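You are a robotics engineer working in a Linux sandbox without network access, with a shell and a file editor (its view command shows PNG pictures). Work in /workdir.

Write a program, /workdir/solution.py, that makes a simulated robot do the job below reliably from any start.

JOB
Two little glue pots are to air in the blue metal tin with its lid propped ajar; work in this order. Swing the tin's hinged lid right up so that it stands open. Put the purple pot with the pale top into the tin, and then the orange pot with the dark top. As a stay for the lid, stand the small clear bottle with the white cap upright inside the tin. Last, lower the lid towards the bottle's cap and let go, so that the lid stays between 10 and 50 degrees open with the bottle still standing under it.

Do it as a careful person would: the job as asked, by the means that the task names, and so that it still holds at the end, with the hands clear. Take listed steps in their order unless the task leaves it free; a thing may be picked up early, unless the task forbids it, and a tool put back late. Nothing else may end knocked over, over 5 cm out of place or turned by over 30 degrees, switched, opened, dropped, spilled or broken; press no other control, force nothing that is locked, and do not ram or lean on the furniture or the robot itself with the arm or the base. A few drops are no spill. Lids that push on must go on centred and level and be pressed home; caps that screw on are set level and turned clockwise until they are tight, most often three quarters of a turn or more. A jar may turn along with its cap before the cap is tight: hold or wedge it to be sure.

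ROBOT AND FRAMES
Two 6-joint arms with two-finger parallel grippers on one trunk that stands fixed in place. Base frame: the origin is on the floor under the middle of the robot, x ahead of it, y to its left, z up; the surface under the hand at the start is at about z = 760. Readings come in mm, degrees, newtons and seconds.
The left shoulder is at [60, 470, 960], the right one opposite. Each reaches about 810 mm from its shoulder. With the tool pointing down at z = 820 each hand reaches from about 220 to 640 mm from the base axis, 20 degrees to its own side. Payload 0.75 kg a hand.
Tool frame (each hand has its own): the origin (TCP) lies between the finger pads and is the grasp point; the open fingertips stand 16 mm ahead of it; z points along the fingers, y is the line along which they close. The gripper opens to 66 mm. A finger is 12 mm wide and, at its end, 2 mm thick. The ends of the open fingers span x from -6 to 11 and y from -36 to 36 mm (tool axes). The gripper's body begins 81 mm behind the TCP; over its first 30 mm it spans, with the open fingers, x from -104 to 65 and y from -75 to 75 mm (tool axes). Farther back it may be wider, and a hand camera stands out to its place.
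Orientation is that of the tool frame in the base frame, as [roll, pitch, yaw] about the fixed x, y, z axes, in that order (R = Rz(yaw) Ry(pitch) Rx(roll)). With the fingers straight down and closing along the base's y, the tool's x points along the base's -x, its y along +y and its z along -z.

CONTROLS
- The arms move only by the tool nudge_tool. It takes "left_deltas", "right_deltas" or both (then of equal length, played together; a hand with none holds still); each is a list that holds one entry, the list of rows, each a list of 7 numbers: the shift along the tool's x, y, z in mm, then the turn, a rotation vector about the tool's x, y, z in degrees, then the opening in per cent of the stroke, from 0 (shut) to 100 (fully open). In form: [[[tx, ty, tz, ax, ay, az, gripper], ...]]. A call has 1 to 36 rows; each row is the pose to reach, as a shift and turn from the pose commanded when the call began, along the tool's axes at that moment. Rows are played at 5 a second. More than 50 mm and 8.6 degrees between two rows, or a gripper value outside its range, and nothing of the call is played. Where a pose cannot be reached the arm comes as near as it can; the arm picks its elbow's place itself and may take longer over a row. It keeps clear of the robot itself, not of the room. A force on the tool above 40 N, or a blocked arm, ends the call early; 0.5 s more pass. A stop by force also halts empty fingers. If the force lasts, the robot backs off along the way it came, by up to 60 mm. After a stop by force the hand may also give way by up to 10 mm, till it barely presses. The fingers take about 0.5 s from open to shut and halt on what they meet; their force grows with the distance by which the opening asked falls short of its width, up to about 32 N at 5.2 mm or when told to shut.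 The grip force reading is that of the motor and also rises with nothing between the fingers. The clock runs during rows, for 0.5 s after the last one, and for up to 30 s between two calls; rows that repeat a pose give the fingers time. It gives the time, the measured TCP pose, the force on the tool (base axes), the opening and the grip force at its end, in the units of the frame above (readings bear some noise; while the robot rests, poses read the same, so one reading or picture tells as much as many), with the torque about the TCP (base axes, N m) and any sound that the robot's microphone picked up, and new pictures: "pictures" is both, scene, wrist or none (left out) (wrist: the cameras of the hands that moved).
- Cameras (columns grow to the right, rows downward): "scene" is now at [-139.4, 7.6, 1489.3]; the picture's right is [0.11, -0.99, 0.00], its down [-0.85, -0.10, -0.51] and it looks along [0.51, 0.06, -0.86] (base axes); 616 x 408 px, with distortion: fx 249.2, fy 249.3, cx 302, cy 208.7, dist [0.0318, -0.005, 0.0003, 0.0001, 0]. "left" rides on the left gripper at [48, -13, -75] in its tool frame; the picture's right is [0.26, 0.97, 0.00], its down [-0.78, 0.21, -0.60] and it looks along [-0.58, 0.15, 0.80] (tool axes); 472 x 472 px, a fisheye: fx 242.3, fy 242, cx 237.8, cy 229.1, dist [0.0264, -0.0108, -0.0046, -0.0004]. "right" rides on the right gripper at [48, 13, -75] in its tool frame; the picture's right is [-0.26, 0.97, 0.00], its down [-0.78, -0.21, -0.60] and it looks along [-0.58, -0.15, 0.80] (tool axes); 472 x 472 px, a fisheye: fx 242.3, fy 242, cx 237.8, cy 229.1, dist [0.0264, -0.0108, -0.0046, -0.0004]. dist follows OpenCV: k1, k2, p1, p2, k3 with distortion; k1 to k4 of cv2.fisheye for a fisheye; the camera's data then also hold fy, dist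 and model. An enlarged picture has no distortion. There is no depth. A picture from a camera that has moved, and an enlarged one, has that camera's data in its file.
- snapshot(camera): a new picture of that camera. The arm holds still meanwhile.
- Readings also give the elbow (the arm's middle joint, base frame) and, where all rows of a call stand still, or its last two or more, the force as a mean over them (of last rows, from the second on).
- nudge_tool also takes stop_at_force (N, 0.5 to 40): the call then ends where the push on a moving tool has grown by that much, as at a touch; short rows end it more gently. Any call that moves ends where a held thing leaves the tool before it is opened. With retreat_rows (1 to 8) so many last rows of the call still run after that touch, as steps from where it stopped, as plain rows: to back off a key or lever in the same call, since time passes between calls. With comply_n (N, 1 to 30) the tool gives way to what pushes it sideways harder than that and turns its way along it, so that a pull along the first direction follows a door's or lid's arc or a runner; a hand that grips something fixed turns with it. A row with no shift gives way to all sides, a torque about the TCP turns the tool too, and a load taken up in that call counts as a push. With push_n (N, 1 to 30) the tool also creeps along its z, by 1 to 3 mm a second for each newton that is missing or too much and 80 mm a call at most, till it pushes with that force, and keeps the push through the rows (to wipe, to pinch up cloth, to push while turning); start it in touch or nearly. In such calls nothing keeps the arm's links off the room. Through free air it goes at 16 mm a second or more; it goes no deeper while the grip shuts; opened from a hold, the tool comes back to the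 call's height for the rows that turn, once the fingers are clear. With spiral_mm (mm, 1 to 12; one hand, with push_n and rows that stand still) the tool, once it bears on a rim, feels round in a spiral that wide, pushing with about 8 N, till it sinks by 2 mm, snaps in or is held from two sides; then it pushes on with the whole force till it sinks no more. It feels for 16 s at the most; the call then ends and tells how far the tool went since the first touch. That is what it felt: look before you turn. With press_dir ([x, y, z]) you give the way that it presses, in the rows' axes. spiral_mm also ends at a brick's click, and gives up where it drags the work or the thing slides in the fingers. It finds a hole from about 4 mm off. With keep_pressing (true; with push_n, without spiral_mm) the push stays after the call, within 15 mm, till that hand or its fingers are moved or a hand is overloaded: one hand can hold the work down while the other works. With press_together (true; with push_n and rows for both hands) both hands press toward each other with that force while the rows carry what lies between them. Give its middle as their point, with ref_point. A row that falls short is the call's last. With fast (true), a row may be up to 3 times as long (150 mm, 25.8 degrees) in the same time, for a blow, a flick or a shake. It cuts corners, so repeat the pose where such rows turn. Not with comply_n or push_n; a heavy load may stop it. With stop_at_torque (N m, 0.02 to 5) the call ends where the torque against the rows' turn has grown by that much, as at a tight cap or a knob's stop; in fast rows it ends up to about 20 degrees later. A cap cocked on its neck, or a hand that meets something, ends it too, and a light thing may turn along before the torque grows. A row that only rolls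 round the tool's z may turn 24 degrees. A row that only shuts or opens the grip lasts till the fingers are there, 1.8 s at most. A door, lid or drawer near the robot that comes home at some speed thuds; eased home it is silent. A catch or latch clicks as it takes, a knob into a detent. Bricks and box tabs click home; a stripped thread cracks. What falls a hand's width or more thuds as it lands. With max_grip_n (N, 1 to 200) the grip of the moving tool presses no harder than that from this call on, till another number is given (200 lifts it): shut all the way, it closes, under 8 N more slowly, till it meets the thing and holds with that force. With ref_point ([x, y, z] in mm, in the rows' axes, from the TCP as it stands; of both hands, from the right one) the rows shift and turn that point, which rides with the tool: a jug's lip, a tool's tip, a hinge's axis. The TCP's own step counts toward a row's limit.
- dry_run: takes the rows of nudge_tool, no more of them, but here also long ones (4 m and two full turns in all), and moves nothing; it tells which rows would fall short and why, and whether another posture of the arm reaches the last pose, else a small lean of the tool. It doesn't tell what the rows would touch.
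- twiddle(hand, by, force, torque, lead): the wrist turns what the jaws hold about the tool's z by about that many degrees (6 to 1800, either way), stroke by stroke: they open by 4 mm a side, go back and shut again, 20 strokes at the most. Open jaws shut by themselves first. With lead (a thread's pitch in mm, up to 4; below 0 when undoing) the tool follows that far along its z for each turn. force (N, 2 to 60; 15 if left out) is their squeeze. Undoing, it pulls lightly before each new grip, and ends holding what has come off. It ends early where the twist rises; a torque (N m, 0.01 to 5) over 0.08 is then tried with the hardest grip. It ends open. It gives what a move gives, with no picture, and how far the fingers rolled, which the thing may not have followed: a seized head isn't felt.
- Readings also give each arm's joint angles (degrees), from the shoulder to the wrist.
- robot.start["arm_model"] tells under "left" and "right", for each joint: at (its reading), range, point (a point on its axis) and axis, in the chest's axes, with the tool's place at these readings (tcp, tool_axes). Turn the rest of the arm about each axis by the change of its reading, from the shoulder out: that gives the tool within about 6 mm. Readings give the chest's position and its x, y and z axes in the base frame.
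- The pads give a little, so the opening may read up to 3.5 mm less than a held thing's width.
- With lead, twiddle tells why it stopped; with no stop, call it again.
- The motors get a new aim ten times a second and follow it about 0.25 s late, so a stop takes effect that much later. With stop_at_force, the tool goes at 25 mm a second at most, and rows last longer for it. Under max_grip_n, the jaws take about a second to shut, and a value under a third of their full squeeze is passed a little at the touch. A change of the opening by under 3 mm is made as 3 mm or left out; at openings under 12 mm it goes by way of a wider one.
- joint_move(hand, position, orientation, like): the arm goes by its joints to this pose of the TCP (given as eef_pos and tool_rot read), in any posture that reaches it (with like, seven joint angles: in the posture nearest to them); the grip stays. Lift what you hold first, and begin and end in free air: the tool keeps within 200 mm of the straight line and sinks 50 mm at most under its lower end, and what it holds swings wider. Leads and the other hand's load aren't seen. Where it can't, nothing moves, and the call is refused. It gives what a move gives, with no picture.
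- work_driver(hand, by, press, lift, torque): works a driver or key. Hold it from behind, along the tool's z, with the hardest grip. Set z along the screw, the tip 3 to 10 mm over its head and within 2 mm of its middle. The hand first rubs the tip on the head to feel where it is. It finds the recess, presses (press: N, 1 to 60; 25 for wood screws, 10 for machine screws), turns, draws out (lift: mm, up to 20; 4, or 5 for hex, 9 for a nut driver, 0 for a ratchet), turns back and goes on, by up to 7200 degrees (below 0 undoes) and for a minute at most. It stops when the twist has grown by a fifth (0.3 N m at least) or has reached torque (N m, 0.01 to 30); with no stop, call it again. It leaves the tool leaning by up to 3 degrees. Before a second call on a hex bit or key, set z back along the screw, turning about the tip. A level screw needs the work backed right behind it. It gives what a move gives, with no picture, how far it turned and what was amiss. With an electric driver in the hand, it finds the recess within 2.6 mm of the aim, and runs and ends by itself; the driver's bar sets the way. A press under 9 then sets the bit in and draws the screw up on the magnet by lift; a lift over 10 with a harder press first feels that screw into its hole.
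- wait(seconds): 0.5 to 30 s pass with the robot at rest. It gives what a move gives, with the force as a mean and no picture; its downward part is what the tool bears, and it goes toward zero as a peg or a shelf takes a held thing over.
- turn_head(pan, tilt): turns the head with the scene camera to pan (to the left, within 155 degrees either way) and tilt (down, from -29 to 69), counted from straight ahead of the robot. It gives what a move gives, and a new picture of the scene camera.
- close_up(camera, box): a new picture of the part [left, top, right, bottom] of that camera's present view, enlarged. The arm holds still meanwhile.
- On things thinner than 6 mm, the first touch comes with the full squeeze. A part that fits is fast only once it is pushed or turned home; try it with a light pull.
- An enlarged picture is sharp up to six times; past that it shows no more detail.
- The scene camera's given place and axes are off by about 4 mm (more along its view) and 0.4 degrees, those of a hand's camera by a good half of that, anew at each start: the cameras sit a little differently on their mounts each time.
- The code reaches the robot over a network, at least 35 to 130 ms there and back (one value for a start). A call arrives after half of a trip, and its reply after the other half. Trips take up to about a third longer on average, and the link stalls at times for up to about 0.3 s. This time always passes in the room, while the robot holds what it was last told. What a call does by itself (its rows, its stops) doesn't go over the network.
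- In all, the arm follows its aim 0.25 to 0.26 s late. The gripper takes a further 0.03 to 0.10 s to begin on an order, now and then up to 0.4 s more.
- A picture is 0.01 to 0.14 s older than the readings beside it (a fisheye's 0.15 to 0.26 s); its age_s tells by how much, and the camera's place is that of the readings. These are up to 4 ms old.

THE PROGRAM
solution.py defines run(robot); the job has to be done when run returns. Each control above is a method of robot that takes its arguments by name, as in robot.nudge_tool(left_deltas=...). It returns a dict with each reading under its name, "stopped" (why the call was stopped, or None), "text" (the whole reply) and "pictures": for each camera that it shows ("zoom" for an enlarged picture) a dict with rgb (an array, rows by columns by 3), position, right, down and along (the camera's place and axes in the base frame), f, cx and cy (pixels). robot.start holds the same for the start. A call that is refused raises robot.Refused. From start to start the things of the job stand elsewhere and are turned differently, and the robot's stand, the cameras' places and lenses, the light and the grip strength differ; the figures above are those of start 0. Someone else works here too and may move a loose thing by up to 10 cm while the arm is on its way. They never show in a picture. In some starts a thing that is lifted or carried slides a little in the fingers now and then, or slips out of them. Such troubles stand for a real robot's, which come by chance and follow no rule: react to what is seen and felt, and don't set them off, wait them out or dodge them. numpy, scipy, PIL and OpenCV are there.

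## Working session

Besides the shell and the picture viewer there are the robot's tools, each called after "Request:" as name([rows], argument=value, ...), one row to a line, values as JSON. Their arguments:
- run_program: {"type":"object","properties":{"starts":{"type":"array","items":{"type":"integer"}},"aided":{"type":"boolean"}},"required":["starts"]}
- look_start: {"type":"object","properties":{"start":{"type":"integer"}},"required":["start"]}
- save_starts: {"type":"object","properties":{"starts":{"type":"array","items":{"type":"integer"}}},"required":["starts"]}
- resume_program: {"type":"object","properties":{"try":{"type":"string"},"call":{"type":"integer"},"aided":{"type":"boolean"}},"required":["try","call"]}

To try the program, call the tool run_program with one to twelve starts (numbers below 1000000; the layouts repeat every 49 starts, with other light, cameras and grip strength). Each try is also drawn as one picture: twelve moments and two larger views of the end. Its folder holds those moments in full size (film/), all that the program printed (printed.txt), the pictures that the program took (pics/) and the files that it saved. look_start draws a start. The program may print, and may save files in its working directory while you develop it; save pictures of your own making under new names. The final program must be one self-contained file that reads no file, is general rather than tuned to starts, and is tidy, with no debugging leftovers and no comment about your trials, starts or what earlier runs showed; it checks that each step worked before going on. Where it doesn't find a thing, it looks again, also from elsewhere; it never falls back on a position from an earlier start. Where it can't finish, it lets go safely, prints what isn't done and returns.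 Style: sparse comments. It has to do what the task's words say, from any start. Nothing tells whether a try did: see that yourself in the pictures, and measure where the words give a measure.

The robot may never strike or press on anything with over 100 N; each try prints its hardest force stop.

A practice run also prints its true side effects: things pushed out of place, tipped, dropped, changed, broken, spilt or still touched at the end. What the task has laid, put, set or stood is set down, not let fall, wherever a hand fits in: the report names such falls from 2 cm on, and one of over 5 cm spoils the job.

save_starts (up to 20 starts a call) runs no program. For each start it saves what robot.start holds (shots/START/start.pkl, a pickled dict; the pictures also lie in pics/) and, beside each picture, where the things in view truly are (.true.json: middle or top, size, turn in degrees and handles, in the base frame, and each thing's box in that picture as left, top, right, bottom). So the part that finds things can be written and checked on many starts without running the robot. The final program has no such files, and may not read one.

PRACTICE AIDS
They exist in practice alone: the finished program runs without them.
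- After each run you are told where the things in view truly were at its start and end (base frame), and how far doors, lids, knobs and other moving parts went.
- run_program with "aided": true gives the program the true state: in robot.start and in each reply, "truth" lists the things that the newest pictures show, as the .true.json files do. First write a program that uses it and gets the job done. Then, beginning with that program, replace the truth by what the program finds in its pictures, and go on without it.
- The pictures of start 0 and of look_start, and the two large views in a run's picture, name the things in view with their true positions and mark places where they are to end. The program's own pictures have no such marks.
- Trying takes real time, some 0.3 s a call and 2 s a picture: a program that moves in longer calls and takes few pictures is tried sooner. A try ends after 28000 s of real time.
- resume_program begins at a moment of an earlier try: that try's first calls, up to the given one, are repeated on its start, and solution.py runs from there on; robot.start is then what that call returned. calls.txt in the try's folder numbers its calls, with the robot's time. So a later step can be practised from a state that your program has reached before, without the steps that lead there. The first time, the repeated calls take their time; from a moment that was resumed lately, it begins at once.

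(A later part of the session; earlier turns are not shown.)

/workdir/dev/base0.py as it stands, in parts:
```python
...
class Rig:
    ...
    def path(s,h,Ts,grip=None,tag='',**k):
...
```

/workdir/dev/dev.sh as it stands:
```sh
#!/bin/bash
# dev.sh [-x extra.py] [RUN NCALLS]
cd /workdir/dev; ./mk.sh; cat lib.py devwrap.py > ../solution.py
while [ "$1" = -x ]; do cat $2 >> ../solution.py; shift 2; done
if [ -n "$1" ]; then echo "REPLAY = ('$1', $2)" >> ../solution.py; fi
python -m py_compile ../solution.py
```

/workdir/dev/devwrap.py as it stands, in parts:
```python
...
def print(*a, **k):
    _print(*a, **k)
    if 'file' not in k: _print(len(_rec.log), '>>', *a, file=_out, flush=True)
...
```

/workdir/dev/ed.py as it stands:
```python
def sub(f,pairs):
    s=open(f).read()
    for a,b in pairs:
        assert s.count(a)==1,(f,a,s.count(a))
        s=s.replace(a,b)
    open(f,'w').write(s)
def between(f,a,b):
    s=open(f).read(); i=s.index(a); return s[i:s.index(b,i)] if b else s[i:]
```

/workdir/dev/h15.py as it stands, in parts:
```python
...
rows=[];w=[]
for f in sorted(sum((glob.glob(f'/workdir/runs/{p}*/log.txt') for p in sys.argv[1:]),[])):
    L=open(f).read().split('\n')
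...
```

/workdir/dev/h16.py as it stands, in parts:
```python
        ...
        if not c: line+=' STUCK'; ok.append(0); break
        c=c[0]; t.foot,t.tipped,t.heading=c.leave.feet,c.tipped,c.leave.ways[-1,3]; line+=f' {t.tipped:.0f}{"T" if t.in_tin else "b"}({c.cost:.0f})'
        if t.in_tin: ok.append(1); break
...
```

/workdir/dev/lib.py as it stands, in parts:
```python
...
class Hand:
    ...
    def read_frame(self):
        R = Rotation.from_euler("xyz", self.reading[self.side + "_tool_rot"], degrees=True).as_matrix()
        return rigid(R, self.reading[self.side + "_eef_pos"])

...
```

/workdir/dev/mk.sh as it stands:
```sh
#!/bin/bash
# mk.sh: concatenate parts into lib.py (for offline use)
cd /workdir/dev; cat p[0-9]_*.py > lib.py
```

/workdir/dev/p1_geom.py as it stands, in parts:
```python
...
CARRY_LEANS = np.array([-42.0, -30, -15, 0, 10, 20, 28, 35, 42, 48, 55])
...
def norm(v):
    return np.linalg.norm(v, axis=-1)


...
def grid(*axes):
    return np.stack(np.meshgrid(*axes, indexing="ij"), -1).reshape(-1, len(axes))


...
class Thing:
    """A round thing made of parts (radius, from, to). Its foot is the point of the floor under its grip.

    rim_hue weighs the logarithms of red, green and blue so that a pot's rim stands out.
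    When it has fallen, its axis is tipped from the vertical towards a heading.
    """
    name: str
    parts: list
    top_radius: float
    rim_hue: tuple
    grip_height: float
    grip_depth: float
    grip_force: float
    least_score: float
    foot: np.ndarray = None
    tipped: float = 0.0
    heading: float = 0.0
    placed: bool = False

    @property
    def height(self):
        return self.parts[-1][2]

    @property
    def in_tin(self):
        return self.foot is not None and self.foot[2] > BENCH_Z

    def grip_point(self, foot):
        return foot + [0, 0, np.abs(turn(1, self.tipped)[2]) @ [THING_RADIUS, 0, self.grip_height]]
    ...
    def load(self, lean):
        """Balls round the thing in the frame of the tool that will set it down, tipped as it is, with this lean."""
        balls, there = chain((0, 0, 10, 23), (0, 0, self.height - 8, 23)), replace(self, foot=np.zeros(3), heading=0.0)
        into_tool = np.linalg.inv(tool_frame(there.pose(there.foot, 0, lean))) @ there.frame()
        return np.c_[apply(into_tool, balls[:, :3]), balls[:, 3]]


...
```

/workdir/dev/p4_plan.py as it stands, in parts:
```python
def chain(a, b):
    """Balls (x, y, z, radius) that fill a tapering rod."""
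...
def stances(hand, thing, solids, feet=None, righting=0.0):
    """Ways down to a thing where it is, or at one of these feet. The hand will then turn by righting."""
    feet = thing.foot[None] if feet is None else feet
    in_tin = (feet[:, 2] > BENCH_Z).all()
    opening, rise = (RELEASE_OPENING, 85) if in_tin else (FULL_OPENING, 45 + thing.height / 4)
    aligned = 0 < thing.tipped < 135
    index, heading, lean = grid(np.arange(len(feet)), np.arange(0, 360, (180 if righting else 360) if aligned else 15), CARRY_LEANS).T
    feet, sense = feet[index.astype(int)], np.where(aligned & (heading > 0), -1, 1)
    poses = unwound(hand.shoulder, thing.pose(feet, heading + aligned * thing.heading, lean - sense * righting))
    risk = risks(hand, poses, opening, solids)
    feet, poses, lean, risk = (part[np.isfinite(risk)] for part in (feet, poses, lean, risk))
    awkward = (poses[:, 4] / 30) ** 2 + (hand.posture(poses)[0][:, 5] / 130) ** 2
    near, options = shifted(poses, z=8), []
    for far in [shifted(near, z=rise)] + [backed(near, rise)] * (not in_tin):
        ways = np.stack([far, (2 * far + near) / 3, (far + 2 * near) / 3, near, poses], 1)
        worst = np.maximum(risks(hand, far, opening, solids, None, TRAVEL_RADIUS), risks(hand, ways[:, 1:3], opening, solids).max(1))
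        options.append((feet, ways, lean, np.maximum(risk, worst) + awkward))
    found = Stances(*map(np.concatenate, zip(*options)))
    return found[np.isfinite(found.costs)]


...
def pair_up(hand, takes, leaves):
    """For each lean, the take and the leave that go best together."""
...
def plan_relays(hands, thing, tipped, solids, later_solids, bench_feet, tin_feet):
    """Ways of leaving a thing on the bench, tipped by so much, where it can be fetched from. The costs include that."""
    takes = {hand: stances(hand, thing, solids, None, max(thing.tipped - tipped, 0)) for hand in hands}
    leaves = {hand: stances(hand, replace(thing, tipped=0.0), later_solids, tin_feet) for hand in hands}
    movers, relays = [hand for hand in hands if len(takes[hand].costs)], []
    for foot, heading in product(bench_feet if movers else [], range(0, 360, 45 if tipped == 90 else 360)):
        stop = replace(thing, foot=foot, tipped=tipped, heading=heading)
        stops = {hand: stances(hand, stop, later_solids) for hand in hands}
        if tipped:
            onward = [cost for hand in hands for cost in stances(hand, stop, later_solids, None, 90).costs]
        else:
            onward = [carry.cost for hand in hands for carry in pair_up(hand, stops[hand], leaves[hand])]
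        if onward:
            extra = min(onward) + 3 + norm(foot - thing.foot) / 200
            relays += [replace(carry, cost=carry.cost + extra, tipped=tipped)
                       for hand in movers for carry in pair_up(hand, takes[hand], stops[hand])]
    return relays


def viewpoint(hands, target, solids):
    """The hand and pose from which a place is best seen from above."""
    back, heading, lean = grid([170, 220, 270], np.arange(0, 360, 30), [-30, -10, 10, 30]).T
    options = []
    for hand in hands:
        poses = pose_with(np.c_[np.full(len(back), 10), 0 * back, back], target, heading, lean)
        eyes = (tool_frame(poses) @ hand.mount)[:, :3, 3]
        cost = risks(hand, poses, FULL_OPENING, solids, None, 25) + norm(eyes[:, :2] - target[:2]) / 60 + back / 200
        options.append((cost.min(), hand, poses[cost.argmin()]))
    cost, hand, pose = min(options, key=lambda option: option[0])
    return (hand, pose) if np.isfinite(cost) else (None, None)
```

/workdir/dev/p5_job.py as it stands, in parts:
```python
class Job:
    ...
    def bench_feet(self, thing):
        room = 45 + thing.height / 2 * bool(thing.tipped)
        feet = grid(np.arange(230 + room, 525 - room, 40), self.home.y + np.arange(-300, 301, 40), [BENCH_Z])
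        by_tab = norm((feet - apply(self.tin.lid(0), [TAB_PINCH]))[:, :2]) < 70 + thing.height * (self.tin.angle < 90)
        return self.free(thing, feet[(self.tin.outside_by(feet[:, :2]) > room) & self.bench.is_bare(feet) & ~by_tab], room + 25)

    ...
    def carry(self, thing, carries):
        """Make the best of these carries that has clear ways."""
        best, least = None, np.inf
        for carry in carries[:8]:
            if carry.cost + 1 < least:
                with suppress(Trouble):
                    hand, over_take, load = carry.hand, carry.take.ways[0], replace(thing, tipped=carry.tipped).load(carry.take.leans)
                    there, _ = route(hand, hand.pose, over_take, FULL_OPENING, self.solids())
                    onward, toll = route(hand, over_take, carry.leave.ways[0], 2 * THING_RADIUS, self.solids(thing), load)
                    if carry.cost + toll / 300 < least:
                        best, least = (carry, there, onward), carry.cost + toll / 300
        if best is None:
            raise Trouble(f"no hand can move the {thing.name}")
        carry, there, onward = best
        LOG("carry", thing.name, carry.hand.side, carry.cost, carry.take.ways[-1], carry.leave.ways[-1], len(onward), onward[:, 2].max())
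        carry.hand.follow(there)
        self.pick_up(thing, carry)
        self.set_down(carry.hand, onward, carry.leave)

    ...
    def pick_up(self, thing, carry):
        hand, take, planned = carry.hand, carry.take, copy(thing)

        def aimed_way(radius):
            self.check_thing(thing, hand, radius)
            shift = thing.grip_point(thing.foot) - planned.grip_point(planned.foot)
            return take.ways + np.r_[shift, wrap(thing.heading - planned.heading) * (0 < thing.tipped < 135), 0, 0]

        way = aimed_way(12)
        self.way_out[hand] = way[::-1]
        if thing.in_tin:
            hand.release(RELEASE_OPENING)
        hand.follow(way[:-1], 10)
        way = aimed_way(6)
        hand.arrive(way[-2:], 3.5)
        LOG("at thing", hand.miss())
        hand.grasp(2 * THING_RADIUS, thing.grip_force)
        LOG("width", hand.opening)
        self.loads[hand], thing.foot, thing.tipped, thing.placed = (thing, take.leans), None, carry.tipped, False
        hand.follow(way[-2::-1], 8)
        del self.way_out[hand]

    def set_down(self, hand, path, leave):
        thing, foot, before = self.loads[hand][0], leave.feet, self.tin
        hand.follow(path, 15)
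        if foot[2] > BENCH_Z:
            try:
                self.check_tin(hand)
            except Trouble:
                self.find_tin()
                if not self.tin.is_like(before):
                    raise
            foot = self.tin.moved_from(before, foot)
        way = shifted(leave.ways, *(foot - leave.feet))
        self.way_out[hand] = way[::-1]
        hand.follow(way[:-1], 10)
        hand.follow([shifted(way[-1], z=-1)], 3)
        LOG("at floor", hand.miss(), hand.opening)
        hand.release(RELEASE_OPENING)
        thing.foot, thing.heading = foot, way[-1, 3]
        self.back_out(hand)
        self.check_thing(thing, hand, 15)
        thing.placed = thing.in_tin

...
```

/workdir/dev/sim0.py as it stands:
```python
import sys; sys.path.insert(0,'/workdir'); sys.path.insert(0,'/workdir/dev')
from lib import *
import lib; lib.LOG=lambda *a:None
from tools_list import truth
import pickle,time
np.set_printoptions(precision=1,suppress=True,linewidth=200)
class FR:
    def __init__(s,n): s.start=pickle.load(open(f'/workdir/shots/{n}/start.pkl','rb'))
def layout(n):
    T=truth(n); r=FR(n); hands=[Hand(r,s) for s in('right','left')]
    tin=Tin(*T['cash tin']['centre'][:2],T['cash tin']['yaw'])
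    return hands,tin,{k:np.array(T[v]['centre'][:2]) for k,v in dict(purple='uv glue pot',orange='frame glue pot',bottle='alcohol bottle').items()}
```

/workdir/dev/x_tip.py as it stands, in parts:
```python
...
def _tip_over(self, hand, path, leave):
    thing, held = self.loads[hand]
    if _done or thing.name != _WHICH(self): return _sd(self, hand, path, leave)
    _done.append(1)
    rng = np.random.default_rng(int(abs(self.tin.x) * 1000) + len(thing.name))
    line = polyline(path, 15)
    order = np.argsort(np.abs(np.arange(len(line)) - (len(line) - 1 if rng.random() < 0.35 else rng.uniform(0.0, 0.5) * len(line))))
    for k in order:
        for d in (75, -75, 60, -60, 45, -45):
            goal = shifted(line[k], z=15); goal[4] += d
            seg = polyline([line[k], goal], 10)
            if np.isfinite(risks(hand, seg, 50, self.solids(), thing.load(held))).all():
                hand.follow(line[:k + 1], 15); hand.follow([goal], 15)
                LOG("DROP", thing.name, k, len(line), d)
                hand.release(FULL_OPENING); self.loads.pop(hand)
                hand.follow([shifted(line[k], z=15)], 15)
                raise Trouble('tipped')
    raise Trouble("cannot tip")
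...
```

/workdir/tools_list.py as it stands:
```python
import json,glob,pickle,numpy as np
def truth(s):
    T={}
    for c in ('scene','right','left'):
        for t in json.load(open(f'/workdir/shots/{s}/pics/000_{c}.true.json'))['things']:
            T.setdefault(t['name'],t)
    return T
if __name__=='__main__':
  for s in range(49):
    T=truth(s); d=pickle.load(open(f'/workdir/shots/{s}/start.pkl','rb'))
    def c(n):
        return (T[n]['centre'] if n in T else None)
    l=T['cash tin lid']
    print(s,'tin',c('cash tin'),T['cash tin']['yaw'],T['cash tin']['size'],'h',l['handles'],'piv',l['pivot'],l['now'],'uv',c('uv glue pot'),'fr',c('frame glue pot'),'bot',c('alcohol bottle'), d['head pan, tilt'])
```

```bash
cd /workdir/dev && cat > /tmp/e.py <<'E'
import sys; sys.path.insert(0,'/workdir/dev')
from ed import *
f='p1_geom.py'
sub(f,[
('''        """Balls round the thing in the frame of the tool that will set it down, tipped as it is, with this lean."""
        balls, there = chain((0, 0, 10, 23), (0, 0, self.height - 8, 23)), replace(self, foot=np.zeros(3), heading=0.0)
''','''        """Balls round the held thing in the frame of the tool that will set it down with this lean."""
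        balls, there = chain((0, 0, 10, 23), (0, 0, self.height - 8, 23)), replace(self, foot=np.zeros(3))
'''),
('''    When it has fallen, its axis is tipped from the vertical towards a heading.
''','''    When it has fallen, its axis is tipped from the vertical towards a heading; while it is held,
    these tell how it will be set down, with the heading counted from the hand's.
'''),
])
f='p4_plan.py'
sub(f,[
('''    feet = thing.foot[None] if feet is None else feet
    in_tin''','''    aligned = 0 < thing.tipped < 135
    headings = ([0, 180] if feet is None else [0]) if aligned else np.arange(0, 360, 15)
    feet = thing.foot[None] if feet is None else feet
    in_tin'''),
('''    aligned = 0 < thing.tipped < 135
    index, heading, lean = grid(np.arange(len(feet)), np.arange(0, 360, (180 if righting else 360) if aligned else 15), CARRY_LEANS).T
''','''    index, heading, lean = grid(np.arange(len(feet)), headings, CARRY_LEANS).T
'''),
('''    tipped: float = 0.0
''','''    tipped: float = 0.0

    def held(self, thing):
        lying = self.tipped == 90 and thing.tipped < 135
        return replace(thing, tipped=self.tipped, heading=lying * round(thing.heading - self.take.ways[-1, 3]))
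'''),
(between(f,"    takes = {hand: stances(hand, thing, solids, None, max","def viewpoint"),
'''    @cache
    def fetching(k, heading):
        stop, costs = replace(thing, foot=bench_feet[k], tipped=tipped, heading=heading), []
        for hand in hands:
            takes = stances(hand, stop, later_solids, None, min(tipped, 90))
            costs += list(takes.costs) if tipped else [carry.cost for carry in pair_up(hand, takes, leaves[hand])]
        return min(costs, default=np.inf) + 3 + norm(stop.foot - thing.foot) / 200

    leaves, relays = {hand: stances(hand, replace(thing, tipped=0.0), later_solids, tin_feet) for hand in hands}, []
    for hand in hands:
        takes = stances(hand, thing, solids, None, max(thing.tipped - tipped, 0))
        for k, heading in product(range(len(bench_feet) * takes.costs.any()), range(0, 360, 45 if tipped == 90 else 360)):
            stops = stances(hand, replace(thing, tipped=tipped, heading=heading), later_solids, bench_feet[k, None])
            for carry in pair_up(hand, takes, stops):
                carry.tipped = tipped
                carry.cost += fetching(k, (heading + carry.held(thing).heading) % 360)
                relays.append(carry)
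    return [relay for relay in relays if np.isfinite(relay.cost)]


'''),
])
f='p5_job.py'
sub(f,[
("replace(thing, tipped=carry.tipped).load(carry.take.leans)","carry.held(thing).load(carry.take.leans)"),
("        self.loads[hand], thing.foot, thing.tipped, thing.placed = (thing, take.leans), None, carry.tipped, False\n",
 "        thing.foot, thing.tipped, thing.heading, thing.placed = None, carry.tipped, carry.held(planned).heading, False\n        self.loads[hand] = thing, take.leans\n"),
("        thing.foot, thing.heading = foot, way[-1, 3]\n","        thing.foot, thing.heading = foot, thing.heading + way[-1, 3]\n"),
])
E
python /tmp/e.py && ./dev.sh && sed -i 's/c.tipped,c.leave.ways\[-1,3\];/c.tipped,c.leave.ways[-1,3]+c.held(t).heading;/' h16.py && (python h16.py 1 14 > /tmp/a.txt 2>&1 & python h16.py 3 14 > /tmp/b.txt 2>&1; wait); cat /tmp/a.txt /tmp/b.txt
```

```text
23 bottle in=False tip=90 h=-128 gap=37: 90b(11) 0T(9) 13s
42 purple pot in=False tip=90 h=18 gap=148: 90b(6) 0T(10) 14s
20 bottle in=True tip=90 h=104 gap=41: 90b(11) 0T(8) 10s
26 bottle in=False tip=90 h=-107 gap=67: 90b(9) 0T(8) 7s
6 purple pot in=False tip=90 h=173 gap=162: 90b(6) 0T(15) 13s
35 purple pot in=False tip=90 h=-138 gap=94: 90b(7) 0T(12) 11s
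25 purple pot in=False tip=90 h=-15 gap=175: 0T(10) 8s
37 bottle in=False tip=90 h=-86 gap=38: 90b(9) 0T(8) 9s
33 bottle in=False tip=90 h=-127 gap=43: 90b(10) 0T(8) 5s
37 bottle in=True tip=90 h=109 gap=2: 90b(18) 0T(9) 9s
20 bottle in=True tip=90 h=-103 gap=24: STUCK 6s
47 bottle in=True tip=90 h=-6 gap=16: STUCK 8s
28 bottle in=True tip=90 h=62 gap=6: STUCK 6s
13 purple pot in=False tip=180 h=119 gap=155: 90b(15) 0T(12) 11s
0.7857142857142857
39 purple pot in=True tip=90 h=30 gap=19: STUCK 3s
39 bottle in=True tip=90 h=84 gap=55: 90b(12) 0T(9) 8s
23 bottle in=False tip=90 h=164 gap=33: STUCK 5s
28 bottle in=True tip=90 h=-179 gap=22: 90b(11) 0T(11) 12s
34 purple pot in=True tip=180 h=75 gap=15: 180b(13) 90b(15) 0T(10) 19s
29 bottle in=False tip=90 h=-105 gap=80: 90b(9) 0T(7) 11s
23 bottle in=False tip=90 h=-101 gap=17: 90b(13) 0T(9) 14s
0 bottle in=False tip=90 h=-26 gap=93: 90b(12) 0T(9) 14s
18 purple pot in=False tip=180 h=-7 gap=183: 90b(14) 0b(16) 0T(4) 11s
19 bottle in=False tip=90 h=-81 gap=75: 90b(10) 0T(14) 12s
14 purple pot in=True tip=180 h=-115 gap=35: 180b(13) 90b(15) 0T(11) 14s
16 bottle in=False tip=90 h=-106 gap=156: 0b(15) 0T(4) 8s
43 bottle in=False tip=90 h=38 gap=119: 0b(15) 0T(3) 8s
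16 bottle in=True tip=90 h=-47 gap=11: STUCK 5s
0.7857142857142857
```

```bash
cd /workdir/dev && sed -i "s/^def _WHICH.*/def _WHICH(job): return ['purple pot', 'bottle', 'orange pot', 'bottle'][int(abs(job.hands[0].mount[0, 3]) * 1000) % 4]/; s/rng.random() < 0.35 else rng.uniform(0.0, 0.5)/rng.random() < 0.2 else rng.uniform(0.0, 0.3)/" x_tip.py && ./dev.sh -x x_tip.py
```

```text
(no output)
```

Request:
run_program(starts=[263,264,265,266,267,268,269,270], aided=true)

```text
start 263: the program ran to its end; ended at 587 s after 241 calls; force stops 0; side effects: none; picture: runs/025_start263/film.png
truly, at the start (base frame, mm): cash tin lid middle [471.0, -51.0, 832.0], turned to -0.0 degrees (shut 0.0, open 105.0); uv glue pot middle [351.0, -369.0, 769.0], turned -173.0 degrees; cash tin middle [471.0, -52.0, 795.0], turned -161.0 degrees; frame glue pot middle [457.0, -267.0, 769.0], turned 166.0 degrees; alcohol bottle middle [413.0, 179.0, 808.0], turned 22.0 degrees; lid middle [413.0, 179.0, 852.0], turned 22.0 degrees
truly, at the end (base frame, mm): cash tin lid middle [455.0, -31.0, 854.0], turned to 14.3 degrees (shut 0.0, open 105.0); uv glue pot middle [415.0, -47.0, 773.0], turned -151.0 degrees; cash tin middle [455.0, -29.0, 795.0], turned -161.0 degrees; alcohol bottle middle [393.0, 5.0, 812.0], turned 1.0 degrees; nylon spudger middle [330.0, 700.0, 762.0], turned 90.0 degrees; uv curing lamp plug middle [565.0, 570.0, 802.0], turned 90.0 degrees; wireless charging pad plug middle [565.0, 420.0, 802.0], turned 90.0 degrees; opening pick middle [402.0, 700.0, 760.0], turned 90.0 degrees; opening pick middle [402.0, 760.0, 760.0], turned 90.0 degrees; steel screw dish middle [550.0, -350.0, 767.0], turned 90.0 degrees
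truly, parts that move: cash tin lid turns from 0 (shut) to 105 (open) degrees: -0 at the start, -0 to 105 on the way, 14.3 at the end; parts box lid turns from 0 (shut) to 150 (open) degrees: -0 at the start, -0 to -0 on the way, -0 at the end; blower bulb slides from 0 (shut) to 14 (open) mm: -0 at the start, -0 to -0 on the way, -0 at the end; black swivel cap turns from 0 (shut) to 360 (open) degrees: -2.8 at the start, -2.8 to -2.8 on the way, -2.8 at the end; purple tweezers leg turns from 0 (shut) to 1 (open) degrees: -0 at the start, -0 to -0 on the way, -0 at the end; parts box latch turns from 0 (shut) to 80 (open) degrees: -0 at the start, -0 to -0 on the way, -0 at the end
Trying to put the orange pot into the tin: tipped.
Trying to lower the lid onto the bottle: the left hand did not get to its place.
Done: the lid rests on the bottle, 14 degrees open.

start 264: the program ran to its end; ended at 451 s after 181 calls; force stops 0; side effects: none; picture: runs/025_start264/film.png
truly, at the start (base frame, mm): cash tin lid middle [451.0, -58.0, 832.0], turned to -0.0 degrees (shut 0.0, open 105.0); uv glue pot middle [306.0, -269.0, 769.0], turned -3.0 degrees; cash tin middle [451.0, -57.0, 795.0], turned 13.0 degrees; frame glue pot middle [437.0, -209.0, 769.0], turned -94.0 degrees; alcohol bottle middle [407.0, 129.0, 808.0], turned -73.0 degrees; lid middle [407.0, 129.0, 852.0], turned -73.0 degrees; screen heating plate plug middle [565.0, 220.0, 802.0], turned 90.0 degrees
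truly, at the end (base frame, mm): cash tin lid middle [449.0, -54.0, 862.0], turned to 20.0 degrees (shut 0.0, open 105.0); uv glue pot middle [428.0, -64.0, 773.0], turned 11.0 degrees; cash tin middle [450.0, -58.0, 795.0], turned 12.0 degrees; frame glue pot middle [470.0, -35.0, 773.0], turned -109.0 degrees; alcohol bottle middle [386.0, -86.0, 812.0], turned -27.0 degrees; nylon spudger middle [330.0, 650.0, 762.0], turned 90.0 degrees; opening pick middle [401.0, 650.0, 760.0], turned 90.0 degrees; uv curing lamp plug middle [565.0, 520.0, 802.0], turned 90.0 degrees; opening pick middle [401.0, 710.0, 760.0], turned 90.0 degrees; wireless charging pad plug middle [565.0, 370.0, 802.0], turned 90.0 degrees; steel screw dish middle [550.0, -400.0, 767.0], turned 90.0 degrees; ultrasonic bath plug middle [565.0, 710.0, 802.0], turned 90.0 degrees
truly, parts that move: cash tin lid turns from 0 (shut) to 105 (open) degrees: -0 at the start, -0 to 105 on the way, 20 at the end; parts box lid turns from 0 (shut) to 150 (open) degrees: -0 at the start, -0 to -0 on the way, -0 at the end; blower bulb slides from 0 (shut) to 14 (open) mm: -0 at the start, -0 to -0 on the way, -0 at the end; purple tweezers leg turns from 0 (shut) to 1 (open) degrees: -0 at the start, -0 to -0 on the way, -0 at the end; black swivel cap turns from 0 (shut) to 360 (open) degrees: -2.8 at the start, -2.8 to -2.8 on the way, -2.8 at the end
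Trying to put the bottle into the tin: tipped.
Trying to put the bottle into the tin: the bottle is not where it should be.
Done: the lid rests on the bottle, 20 degrees open.

start 265: the program ran to its end; ended at 321 s after 133 calls; force stops 0; side effects: none; picture: runs/025_start265/film.png
truly, at the start (base frame, mm): cash tin lid middle [429.0, -17.0, 832.0], turned to -0.0 degrees (shut 0.0, open 105.0); uv glue pot middle [458.0, -316.0, 769.0], turned 35.0 degrees; cash tin middle [430.0, -18.0, 795.0], turned -116.0 degrees; frame glue pot middle [475.0, -204.0, 769.0], turned -108.0 degrees; alcohol bottle middle [390.0, 171.0, 808.0], turned 145.0 degrees; lid middle [390.0, 171.0, 852.0], turned 145.0 degrees
truly, at the end (base frame, mm): cash tin lid middle [529.0, -67.0, 916.0], turned to 105.0 degrees (shut 0.0, open 105.0); uv glue pot middle [421.0, -39.0, 773.0], turned 17.0 degrees; cash tin middle [430.0, -18.0, 795.0], turned -116.0 degrees; frame glue pot middle [443.0, 55.0, 773.0], turned -101.0 degrees; alcohol bottle middle [502.0, 58.0, 781.0], turned -120.0 degrees; nylon spudger middle [330.0, 700.0, 762.0], turned 90.0 degrees; uv curing lamp plug middle [565.0, 570.0, 802.0], turned 90.0 degrees; wireless charging pad plug middle [565.0, 420.0, 802.0], turned 90.0 degrees; opening pick middle [402.0, 700.0, 760.0], turned 90.0 degrees; opening pick middle [402.0, 760.0, 760.0], turned 90.0 degrees; steel screw dish middle [550.0, -350.0, 767.0], turned 90.0 degrees
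truly, parts that move: cash tin lid turns from 0 (shut) to 105 (open) degrees: -0 at the start, -0 to 105 on the way, 105 at the end; parts box lid turns from 0 (shut) to 150 (open) degrees: -0 at the start, -0 to -0 on the way, -0 at the end; purple tweezers leg turns from 0 (shut) to 1 (open) degrees: -0 at the start, -0 to -0 on the way, -0 at the end; blower bulb slides from 0 (shut) to 14 (open) mm: -0 at the start, -0 to -0 on the way, -0 at the end
Trying to put the bottle into the tin: tipped.
Trying to put the bottle into the tin: the bottle is not where it should be.
Trying to put the bottle into the tin: no hand can move the bottle.
Trying to put the bottle into the tin: no hand can move the bottle.
Trying to put the bottle into the tin: no hand can move the bottle.
Trying to put the bottle into the tin: no hand can move the bottle.
Trying to put the bottle into the tin: no hand can move the bottle.
Trying to put the bottle into the tin: no hand can move the bottle.
Not done: put the bottle into the tin; lower the lid onto the bottle.

start 266: the program ran to its end; ended at 433 s after 180 calls; force stops 0; side effects: none; picture: runs/025_start266/film.png
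truly, at the start (base frame, mm): cash tin lid middle [453.0, -88.0, 832.0], turned to -0.0 degrees (shut 0.0, open 105.0); uv glue pot middle [356.0, -408.0, 769.0], turned 11.0 degrees; cash tin middle [454.0, -88.0, 795.0], turned -85.0 degrees; frame glue pot middle [456.0, -298.0, 769.0], turned -147.0 degrees; alcohol bottle middle [403.0, 147.0, 808.0], turned 19.0 degrees; lid middle [403.0, 147.0, 852.0], turned 19.0 degrees; screen heating plate plug middle [565.0, 220.0, 802.0], turned 90.0 degrees
truly, at the end (base frame, mm): cash tin lid middle [455.0, -94.0, 861.0], turned to 19.5 degrees (shut 0.0, open 105.0); uv glue pot middle [451.0, -73.0, 773.0], turned 78.0 degrees; cash tin middle [451.0, -94.0, 795.0], turned -85.0 degrees; frame glue pot middle [439.0, -140.0, 773.0], turned -87.0 degrees; alcohol bottle middle [428.0, -28.0, 812.0], turned 4.0 degrees; nylon spudger middle [330.0, 650.0, 762.0], turned 90.0 degrees; opening pick middle [401.0, 650.0, 760.0], turned 90.0 degrees; uv curing lamp plug middle [565.0, 520.0, 802.0], turned 90.0 degrees; opening pick middle [401.0, 710.0, 760.0], turned 90.0 degrees; wireless charging pad plug middle [565.0, 370.0, 802.0], turned 90.0 degrees; steel screw dish middle [550.0, -400.0, 767.0], turned 90.0 degrees; ultrasonic bath plug middle [565.0, 710.0, 802.0], turned 90.0 degrees
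truly, parts that move: cash tin lid turns from 0 (shut) to 105 (open) degrees: -0 at the start, -0 to 105 on the way, 19.5 at the end; parts box lid turns from 0 (shut) to 150 (open) degrees: -0 at the start, -0 to -0 on the way, -0 at the end; blower bulb slides from 0 (shut) to 14 (open) mm: -0 at the start, -0 to -0 on the way, -0 at the end; steel tweezers leg turns from 0 (shut) to 1 (open) degrees: -0 at the start, -0 to -0 on the way, -0 at the end; purple tweezers leg turns from 0 (shut) to 1 (open) degrees: -0 at the start, -0 to -0 on the way, -0 at the end
Trying to put the purple pot into the tin: tipped.
Trying to put the purple pot into the tin: the right hand closed to 37 mm instead of 34.
Done: the lid rests on the bottle, 20 degrees open.

start 267: the program ran to its end; ended at 436 s after 175 calls; force stops 0; side effects: none; picture: runs/025_start267/film.png
truly, at the start (base frame, mm): cash tin lid middle [416.0, -86.0, 832.0], turned to -0.0 degrees (shut 0.0, open 105.0); uv glue pot middle [308.0, -345.0, 769.0], turned 17.0 degrees; cash tin middle [415.0, -86.0, 795.0], turned 84.0 degrees; frame glue pot middle [362.0, -251.0, 769.0], turned 143.0 degrees; alcohol bottle middle [393.0, 134.0, 808.0], turned -73.0 degrees; uv curing lamp plug middle [565.0, 520.0, 802.0], turned 90.0 degrees; wireless charging pad plug middle [565.0, 370.0, 802.0], turned 90.0 degrees; opening pick middle [402.0, 650.0, 760.0], turned 90.0 degrees; nylon spudger middle [330.0, 650.0, 762.0], turned 90.0 degrees; uv curing lamp cord middle [637.0, 484.0, 778.0]; ultrasonic bath plug middle [565.0, 710.0, 802.0], turned 90.0 degrees; lid middle [393.0, 134.0, 852.0], turned -73.0 degrees; opening pick middle [402.0, 710.0, 760.0], turned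 90.0 degrees; screen heating plate plug middle [565.0, 220.0, 802.0], turned 90.0 degrees; wireless charging pad cord middle [638.0, 334.0, 778.0]
truly, at the end (base frame, mm): cash tin lid middle [302.0, -75.0, 916.0], turned to 105.0 degrees (shut 0.0, open 105.0); uv glue pot middle [466.0, -93.0, 773.0], turned -114.0 degrees; cash tin middle [413.0, -87.0, 795.0], turned 84.0 degrees; frame glue pot middle [414.0, -64.0, 773.0], turned 172.0 degrees; alcohol bottle middle [516.0, 130.0, 777.0], turned 55.0 degrees; nylon spudger middle [330.0, 650.0, 762.0], turned 90.0 degrees; opening pick middle [402.0, 650.0, 760.0], turned 90.0 degrees; uv curing lamp plug middle [565.0, 520.0, 802.0], turned 90.0 degrees; opening pick middle [402.0, 710.0, 760.0], turned 90.0 degrees; wireless charging pad plug middle [565.0, 370.0, 802.0], turned 90.0 degrees; steel screw dish middle [550.0, -400.0, 767.0], turned 90.0 degrees; ultrasonic bath plug middle [565.0, 710.0, 802.0], turned 90.0 degrees
truly, parts that move: cash tin lid turns from 0 (shut) to 105 (open) degrees: -0 at the start, -0 to 105 on the way, 105 at the end; parts box lid turns from 0 (shut) to 150 (open) degrees: -0 at the start, -0 to -0 on the way, -0 at the end; blower bulb slides from 0 (shut) to 14 (open) mm: -0 at the start, -0 to -0 on the way, -0 at the end; purple tweezers leg turns from 0 (shut) to 1 (open) degrees: -0 at the start, -0 to -0 on the way, -0 at the end; black swivel cap turns from 0 (shut) to 360 (open) degrees: -2.8 at the start, -2.8 to -2.8 on the way, -2.8 at the end; parts box latch turns from 0 (shut) to 80 (open) degrees: -0 at the start, -0 to -0 on the way, -0 at the end
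Trying to put the purple pot into the tin: tipped.
Trying to put the bottle into the tin: the left hand is held back.
Trying to look round: the bottle is not where it should be.
Trying to put the bottle into the tin: no hand can move the bottle.
Trying to put the bottle into the tin: no hand can move the bottle.
Trying to put the bottle into the tin: no hand can move the bottle.
Trying to put the bottle into the tin: no hand can move the bottle.
Trying to put the bottle into the tin: no hand can move the bottle.
Trying to put the bottle into the tin: no hand can move the bottle.
Trying to put the bottle into the tin: no hand can move the bottle.
Not done: put the bottle into the tin; lower the lid onto the bottle.

start 268: the program ran to its end; ended at 1160 s after 433 calls; force stops 0; side effects: uv glue pot was let fall 5 cm into its place; picture: runs/025_start268/film.png
truly, at the start (base frame, mm): cash tin lid middle [423.0, -25.0, 832.0], turned to -0.0 degrees (shut 0.0, open 105.0); uv glue pot middle [344.0, -313.0, 769.0], turned 164.0 degrees; cash tin middle [423.0, -24.0, 795.0], turned -10.0 degrees; frame glue pot middle [481.0, -301.0, 769.0], turned -72.0 degrees; alcohol bottle middle [384.0, 130.0, 808.0], turned 168.0 degrees; lid middle [384.0, 130.0, 852.0], turned 168.0 degrees; screen heating plate plug middle [565.0, 220.0, 802.0], turned 90.0 degrees
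truly, at the end (base frame, mm): cash tin lid middle [442.0, 86.0, 916.0], turned to 105.0 degrees (shut 0.0, open 105.0); uv glue pot middle [321.0, -285.0, 777.0], turned 44.0 degrees; cash tin middle [423.0, -24.0, 795.0], turned -10.0 degrees; frame glue pot middle [481.0, -301.0, 769.0], turned -72.0 degrees; alcohol bottle middle [396.0, 276.0, 808.0], turned -156.0 degrees; lid middle [396.0, 276.0, 852.0], turned -156.0 degrees; nylon spudger middle [330.0, 650.0, 762.0], turned 90.0 degrees; opening pick middle [401.0, 650.0, 760.0], turned 90.0 degrees; uv curing lamp plug middle [565.0, 520.0, 802.0], turned 90.0 degrees; wireless charging pad plug middle [565.0, 370.0, 802.0], turned 90.0 degrees; opening pick middle [401.0, 710.0, 760.0], turned 90.0 degrees; steel screw dish middle [550.0, -400.0, 767.0], turned 90.0 degrees; ultrasonic bath plug middle [565.0, 710.0, 802.0], turned 90.0 degrees
truly, parts that move: cash tin lid turns from 0 (shut) to 105 (open) degrees: -0 at the start, -0 to 105 on the way, 105 at the end; parts box lid turns from 0 (shut) to 150 (open) degrees: -0 at the start, -0 to -0 on the way, -0 at the end; curing lamp lid turns from 0 (shut) to 105 (open) degrees: -0 at the start, -0 to -0 on the way, -0 at the end; black swivel cap turns from 0 (shut) to 360 (open) degrees: -2.8 at the start, -2.8 to -2.8 on the way, -2.8 at the end; blower bulb slides from 0 (shut) to 14 (open) mm: -0 at the start, -0 to -0 on the way, -0 at the end; purple tweezers leg turns from 0 (shut) to 1 (open) degrees: -0 at the start, -0 to -0 on the way, -0 at the end
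Trying to put the purple pot into the tin: tipped.
Trying to put the purple pot into the tin: the right hand has lost its hold.
Trying to put the purple pot into the tin: the purple pot was not found.
Trying to put the purple pot into the tin: the purple pot was not found.
Trying to put the purple pot into the tin: the purple pot was not found.
Trying to put the purple pot into the tin: the purple pot was not found.
Trying to put the purple pot into the tin: the purple pot was not found.
Not done: put the purple pot into the tin; put the orange pot into the tin; put the bottle into the tin; lower the lid onto the bottle.

start 269: the program ran to its end; ended at 241 s after 117 calls; force stops 0; side effects: none; picture: runs/025_start269/film.png
truly, at the start (base frame, mm): cash tin lid middle [444.0, -57.0, 832.0], turned to -0.0 degrees (shut 0.0, open 105.0); uv glue pot middle [458.0, -341.0, 769.0], turned 23.0 degrees; cash tin middle [445.0, -56.0, 795.0], turned -25.0 degrees; frame glue pot middle [464.0, -251.0, 769.0], turned 54.0 degrees; alcohol bottle middle [426.0, 127.0, 808.0], turned 128.0 degrees; lid middle [426.0, 127.0, 852.0], turned 128.0 degrees; steel screw dish middle [550.0, -400.0, 767.0], turned 90.0 degrees; screen heating plate plug middle [565.0, 220.0, 802.0], turned 90.0 degrees
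truly, at the end (base frame, mm): cash tin lid middle [493.0, 45.0, 916.0], turned to 105.0 degrees (shut 0.0, open 105.0); uv glue pot middle [444.0, -55.0, 773.0], turned -7.0 degrees; cash tin middle [446.0, -56.0, 795.0], turned -25.0 degrees; frame glue pot middle [508.0, -206.0, 769.0], turned 53.0 degrees; alcohol bottle middle [426.0, 127.0, 808.0], turned 128.0 degrees; nylon spudger middle [330.0, 650.0, 762.0], turned 90.0 degrees; opening pick middle [402.0, 650.0, 760.0], turned 90.0 degrees; uv curing lamp plug middle [565.0, 520.0, 802.0], turned 90.0 degrees; opening pick middle [402.0, 710.0, 760.0], turned 90.0 degrees; wireless charging pad plug middle [565.0, 370.0, 802.0], turned 90.0 degrees; steel screw dish middle [550.0, -400.0, 767.0], turned 90.0 degrees; ultrasonic bath plug middle [565.0, 710.0, 802.0], turned 90.0 degrees
truly, parts that move: cash tin lid turns from 0 (shut) to 105 (open) degrees: -0 at the start, -0 to 105 on the way, 105 at the end; parts box lid turns from 0 (shut) to 150 (open) degrees: -0 at the start, -0 to -0 on the way, -0 at the end; blower bulb slides from 0 (shut) to 14 (open) mm: -0 at the start, -0 to -0 on the way, -0 at the end; black swivel cap turns from 0 (shut) to 360 (open) degrees: -2.8 at the start, -2.8 to -2.8 on the way, -2.8 at the end; purple tweezers leg turns from 0 (shut) to 1 (open) degrees: -0 at the start, -0 to -0 on the way, -0 at the end
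Trying to put the orange pot into the tin: the orange pot is not where it should be.
Trying to put the orange pot into the tin: no hand can move the orange pot.
Trying to put the orange pot into the tin: no hand can move the orange pot.
Trying to put the orange pot into the tin: no hand can move the orange pot.
Trying to put the orange pot into the tin: no hand can move the orange pot.
Trying to put the orange pot into the tin: no hand can move the orange pot.
Trying to put the orange pot into the tin: no hand can move the orange pot.
Trying to put the orange pot into the tin: no hand can move the orange pot.
Not done: put the orange pot into the tin; put the bottle into the tin; lower the lid onto the bottle.

start 270: the program ran to its end; ended at 600 s after 247 calls; force stops 0; side effects: none; picture: runs/025_start270/film.png
truly, at the start (base frame, mm): cash tin lid middle [433.0, -176.0, 832.0], turned to -0.0 degrees (shut 0.0, open 105.0); uv glue pot middle [258.0, -432.0, 769.0], turned 82.0 degrees; cash tin middle [433.0, -177.0, 795.0], turned 170.0 degrees; frame glue pot middle [481.0, -386.0, 769.0], turned -6.0 degrees; alcohol bottle middle [416.0, 94.0, 808.0], turned -35.0 degrees; nylon spudger middle [330.0, 600.0, 762.0], turned 90.0 degrees; opening pick middle [402.0, 600.0, 760.0], turned 90.0 degrees; uv curing lamp plug middle [565.0, 470.0, 802.0], turned 90.0 degrees
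truly, at the end (base frame, mm): cash tin lid middle [455.0, -181.0, 862.0], turned to 19.7 degrees (shut 0.0, open 105.0); cash tin middle [455.0, -177.0, 795.0], turned 173.0 degrees; frame glue pot middle [462.0, -123.0, 773.0], turned 56.0 degrees; alcohol bottle middle [503.0, -167.0, 812.0], turned -76.0 degrees; nylon spudger middle [330.0, 600.0, 762.0], turned 90.0 degrees; opening pick middle [402.0, 600.0, 760.0], turned 90.0 degrees; opening pick middle [402.0, 660.0, 760.0], turned 90.0 degrees; uv curing lamp plug middle [565.0, 470.0, 802.0], turned 90.0 degrees; steel screw dish middle [550.0, -450.0, 767.0], turned 90.0 degrees; ultrasonic bath plug middle [565.0, 660.0, 802.0], turned 90.0 degrees; wireless charging pad plug middle [565.0, 320.0, 802.0], turned 90.0 degrees
truly, parts that move: cash tin lid turns from 0 (shut) to 105 (open) degrees: -0 at the start, -0 to 105 on the way, 19.7 at the end; parts box lid turns from 0 (shut) to 150 (open) degrees: -0 at the start, -0 to -0 on the way, -0 at the end; blower bulb slides from 0 (shut) to 14 (open) mm: -0 at the start, -0 to -0 on the way, -0 at the end; purple tweezers leg turns from 0 (shut) to 1 (open) degrees: -0 at the start, -0 to -0 on the way, -0 at the end; black swivel cap turns from 0 (shut) to 360 (open) degrees: -2.8 at the start, -2.8 to -2.8 on the way, -2.8 at the end; parts box latch turns from 0 (shut) to 80 (open) degrees: -0 at the start, -0 to -0 on the way, -0 at the end
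Trying to put the purple pot into the tin: tipped.
Trying to put the purple pot into the tin: the tin is not where it was.
Done: the lid rests on the bottle, 19 degrees open.
```

```bash
cd /workdir/runs && grep -A32 "NEXT put the bottle" 025_start267/log.txt | head -48 | cut -c1-190; echo; grep -B12 -A3 "did not get" 025_start263/log.txt | cut -c1-190
```

```text
122 NEXT put the bottle into the tin
122 carry bottle left 2.23 [395.2 133.6 821.9 -60.   20.    0. ] [437.8 -22.4 825.9 -60.   20.    0. ] 2 918.89
124 fit bottle 0.94 [393.2 135.7 760. ] 0.00 -0.02
126 fit bottle 0.90 [393.  135.2 760. ] 0.00 1.85
127 at thing [-0.5 -0.2  0.8]
128   T alcohol bottle [394.0, 135.0, 808.0]  0
128 width 32.00
129   T alcohol bottle [394.0, 134.0, 866.0]  0
130   T alcohol bottle [434.0, -19.0, 884.0]  13
131 wrist tin Tin(413.2,-86.6,84.3,105.0) -0.93 all=1.00
132   T alcohol bottle [437.0, -23.0, 813.0]  17
133   T alcohol bottle [439.0, -25.0, 813.0]  21
133 >> Trying to put the bottle into the tin: the left hand is held back.
134   T alcohol bottle [435.0, -18.0, 839.0]  17
135   T alcohol bottle [434.0, -19.0, 887.0]  16
136 scene tin Tin(411.9,-85.8,84.3,105.0) 0.94
137   T alcohol bottle [433.0, 69.0, 872.0]  16
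138   T alcohol bottle [434.0, 97.0, 867.0]  16
139   T alcohol bottle [434.0, 97.0, 809.0]  16
140   T alcohol bottle [435.0, 94.0, 809.0]  20
141   T alcohol bottle [437.0, 92.0, 809.0]  24
141 at floor [ -4.8   7.1 -18.6] 32.00
142   T cash tin [413.0, -87.0, 795.0] 84.00 0
142   T alcohol bottle [516.0, 130.0, 777.0]  90
146 fit bottle 0.21 [435.6 103.3 760. ] 0.00 -81.99
146 fallen bottle 0.67 [510.8 134.6 760. ] 90.00 154.25
146 fit bottle 0.51 [510.8 134.6 760. ] 90.00 154.25
146 >> Trying to look round: the bottle is not where it should be.
149 scene tin Tin(411.9,-86.2,84.2,105.0) 0.99
150 spot bottle 0.66 [461.8 146.2 760. ] False
150 spot bottle 0.64 [531.6 146.  760. ] False
150 spot bottle 0.59 [473.1 205.2 760. ] False
151 spot bottle 0.72 [474.5  93.4 764. ] False
--
168 NEXT put the bottle into the tin
168 >> Trying to put the bottle into the tin: no hand can move the bottle.
169 scene tin Tin(411.8,-86.2,84.1,105.0) 0.99
169 NEXT put the bottle into the tin
169 >> Trying to put the bottle into the tin: no hand can move the bottle.
170 scene tin Tin(411.8,-86.2,84.1,105.0) 0.99
170 NEXT put the bottle into the tin
170 >> Trying to put the bottle into the tin: no hand can move the bottle.
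171 scene tin Tin(411.8,-86.2,84.1,105.0) 1.00
171 NEXT put the bottle into the tin
171 >> Trying to put the bottle into the tin: no hand can move the bottle.
172 scene tin Tin(411.8,-86.2,84.1,105.0) 0.99
172 NEXT put the bottle into the tin
172 >> Trying to put the bottle into the tin: no hand can move the bottle.

201   T alcohol bottle [396.0, 4.0, 908.0]  0
202 wrist tin Tin(456.6,-32.7,-160.5,105.0) -0.99 all=0.89
203   T alcohol bottle [396.0, 1.0, 821.0]  0
204   T alcohol bottle [395.0, 1.0, 812.0]  0
204 at floor [ 0.7 -0.4 -0.4] 31.90
208 fit bottle 0.99 [395.    1.8 764. ] 0.00 -77.86
212 scene tin Tin(456.8,-31.1,-160.3,105.0) 0.87
213 spot bottle 1.00 [395.6   2.8 764. ] False
213 NEXT lower the lid onto the bottle
213 swing left 1 0.00 [88. 80. 80. 80. 76. 72. 68.] 1.35
216 wrist tin Tin(456.5,-32.4,-160.3,105.0) -0.51 all=1.00
218 wrist tin Tin(456.7,-32.3,-160.4,105.0) -0.93 all=1.00
221 >> Trying to lower the lid onto the bottle: the left hand did not get to its place.
226 scene tin Tin(456.8,-31.1,-160.3,105.0) 0.85
227 spot bottle 1.00 [395.6   2.8 764. ] False
227 NEXT lower the lid onto the bottle
```

```bash
cd /workdir/dev && cat > h18.py <<'E'
import glob,re,numpy as np,sys
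# in-hand slides: true place of the held thing in the tool frame, at the grip and at later calls
from sim0 import *
N={'purple pot':'uv glue pot','orange pot':'frame glue pot','bottle':'alcohol bottle'}
tot=0
for f in sorted(sum((glob.glob(f'/workdir/runs/{p}*/log.txt') for p in sys.argv[1:]),[])):
    L=open(f).read().split('\n'); cur=None
    try: st,log=pickle.load(open(f.replace('.txt','.pkl'),'rb'))
    except Exception: continue
    T={}; rel0=None; seq=[]
    for l in L:
        m=re.match(r'(\d+) carry (.*?) (right|left)',l)
        if m: cur,side=N[m.group(2)],m.group(3)
        m=re.match(r'(\d+)\s+T (uv glue pot|frame glue pot|alcohol bottle) \[(\S+), (\S+), (\S+)\]\s+(\S+)',l)
        def rel(i):
            while side+'_tool_rot' not in log[i-1][2]: i-=1
            r=log[i-1][2]; R=Rotation.from_euler('xyz',r[side+'_tool_rot'],degrees=True).as_matrix()
            return R.T@(T[cur][0]-r[side+'_eef_pos'])
        if m:
            T[m.group(2)]=(np.array([float(x) for x in m.groups()[2:5]]),float(m.group(6)))
            if rel0 is not None and m.group(2)==cur: seq.append((int(m.group(1)),rel(int(m.group(1)))-rel0,T[cur][1]))
        m=re.match(r'(\d+) width',l)
        if m: rel0=rel(int(m.group(1))); seq=[]; tip0=T[cur][1]
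        if rel0 is not None and ('at floor' in l or '>>' in l or 'DROP' in l):
            tot+=1
            if seq and not tip0 and 'DROP' not in l and (max(s[2] for s in seq)>3 or abs(seq[-1][1][2])>5):
                print(f.split('/')[-2],cur,' '.join(f'{i}:{np.round(d).astype(int)}{t:.0f}°' for i,d,t in seq),'|',l[:60])
            rel0=None
print(tot)
E
python h18.py 016 017 018 020 021 022 023 024 025 2>&1 | cut -c1-260
```

```text
021_start232 frame glue pot 89:[1 1 1]0° 90:[4 3 6]0° 91:[5 4 6]0° 92:[5 3 6]0° 93:[5 3 7]0° 94:[4 2 6]0° | 94 at floor [ 0.3  0.4 -1.2] 32.80
022_start241 uv glue pot 123:[ 2  2 11]1° 124:[41 -5 73]0° | 124 >> Trying to put the purple pot into the tin: the right 
023_start256 alcohol bottle 114:[-24   0  43]1° | 114 >> Trying to put the bottle into the tin: the left hand 
024_start261 alcohol bottle 213:[11  1 71]0° | 213 >> Trying to put the bottle into the tin: the left hand 
025_start267 alcohol bottle 129:[ 7  2 20]0° 130:[11  3 20]13° 132:[13  3 18]17° 133:[13  2 16]21° | 133 >> Trying to put the bottle into the tin: the left hand 
168
```

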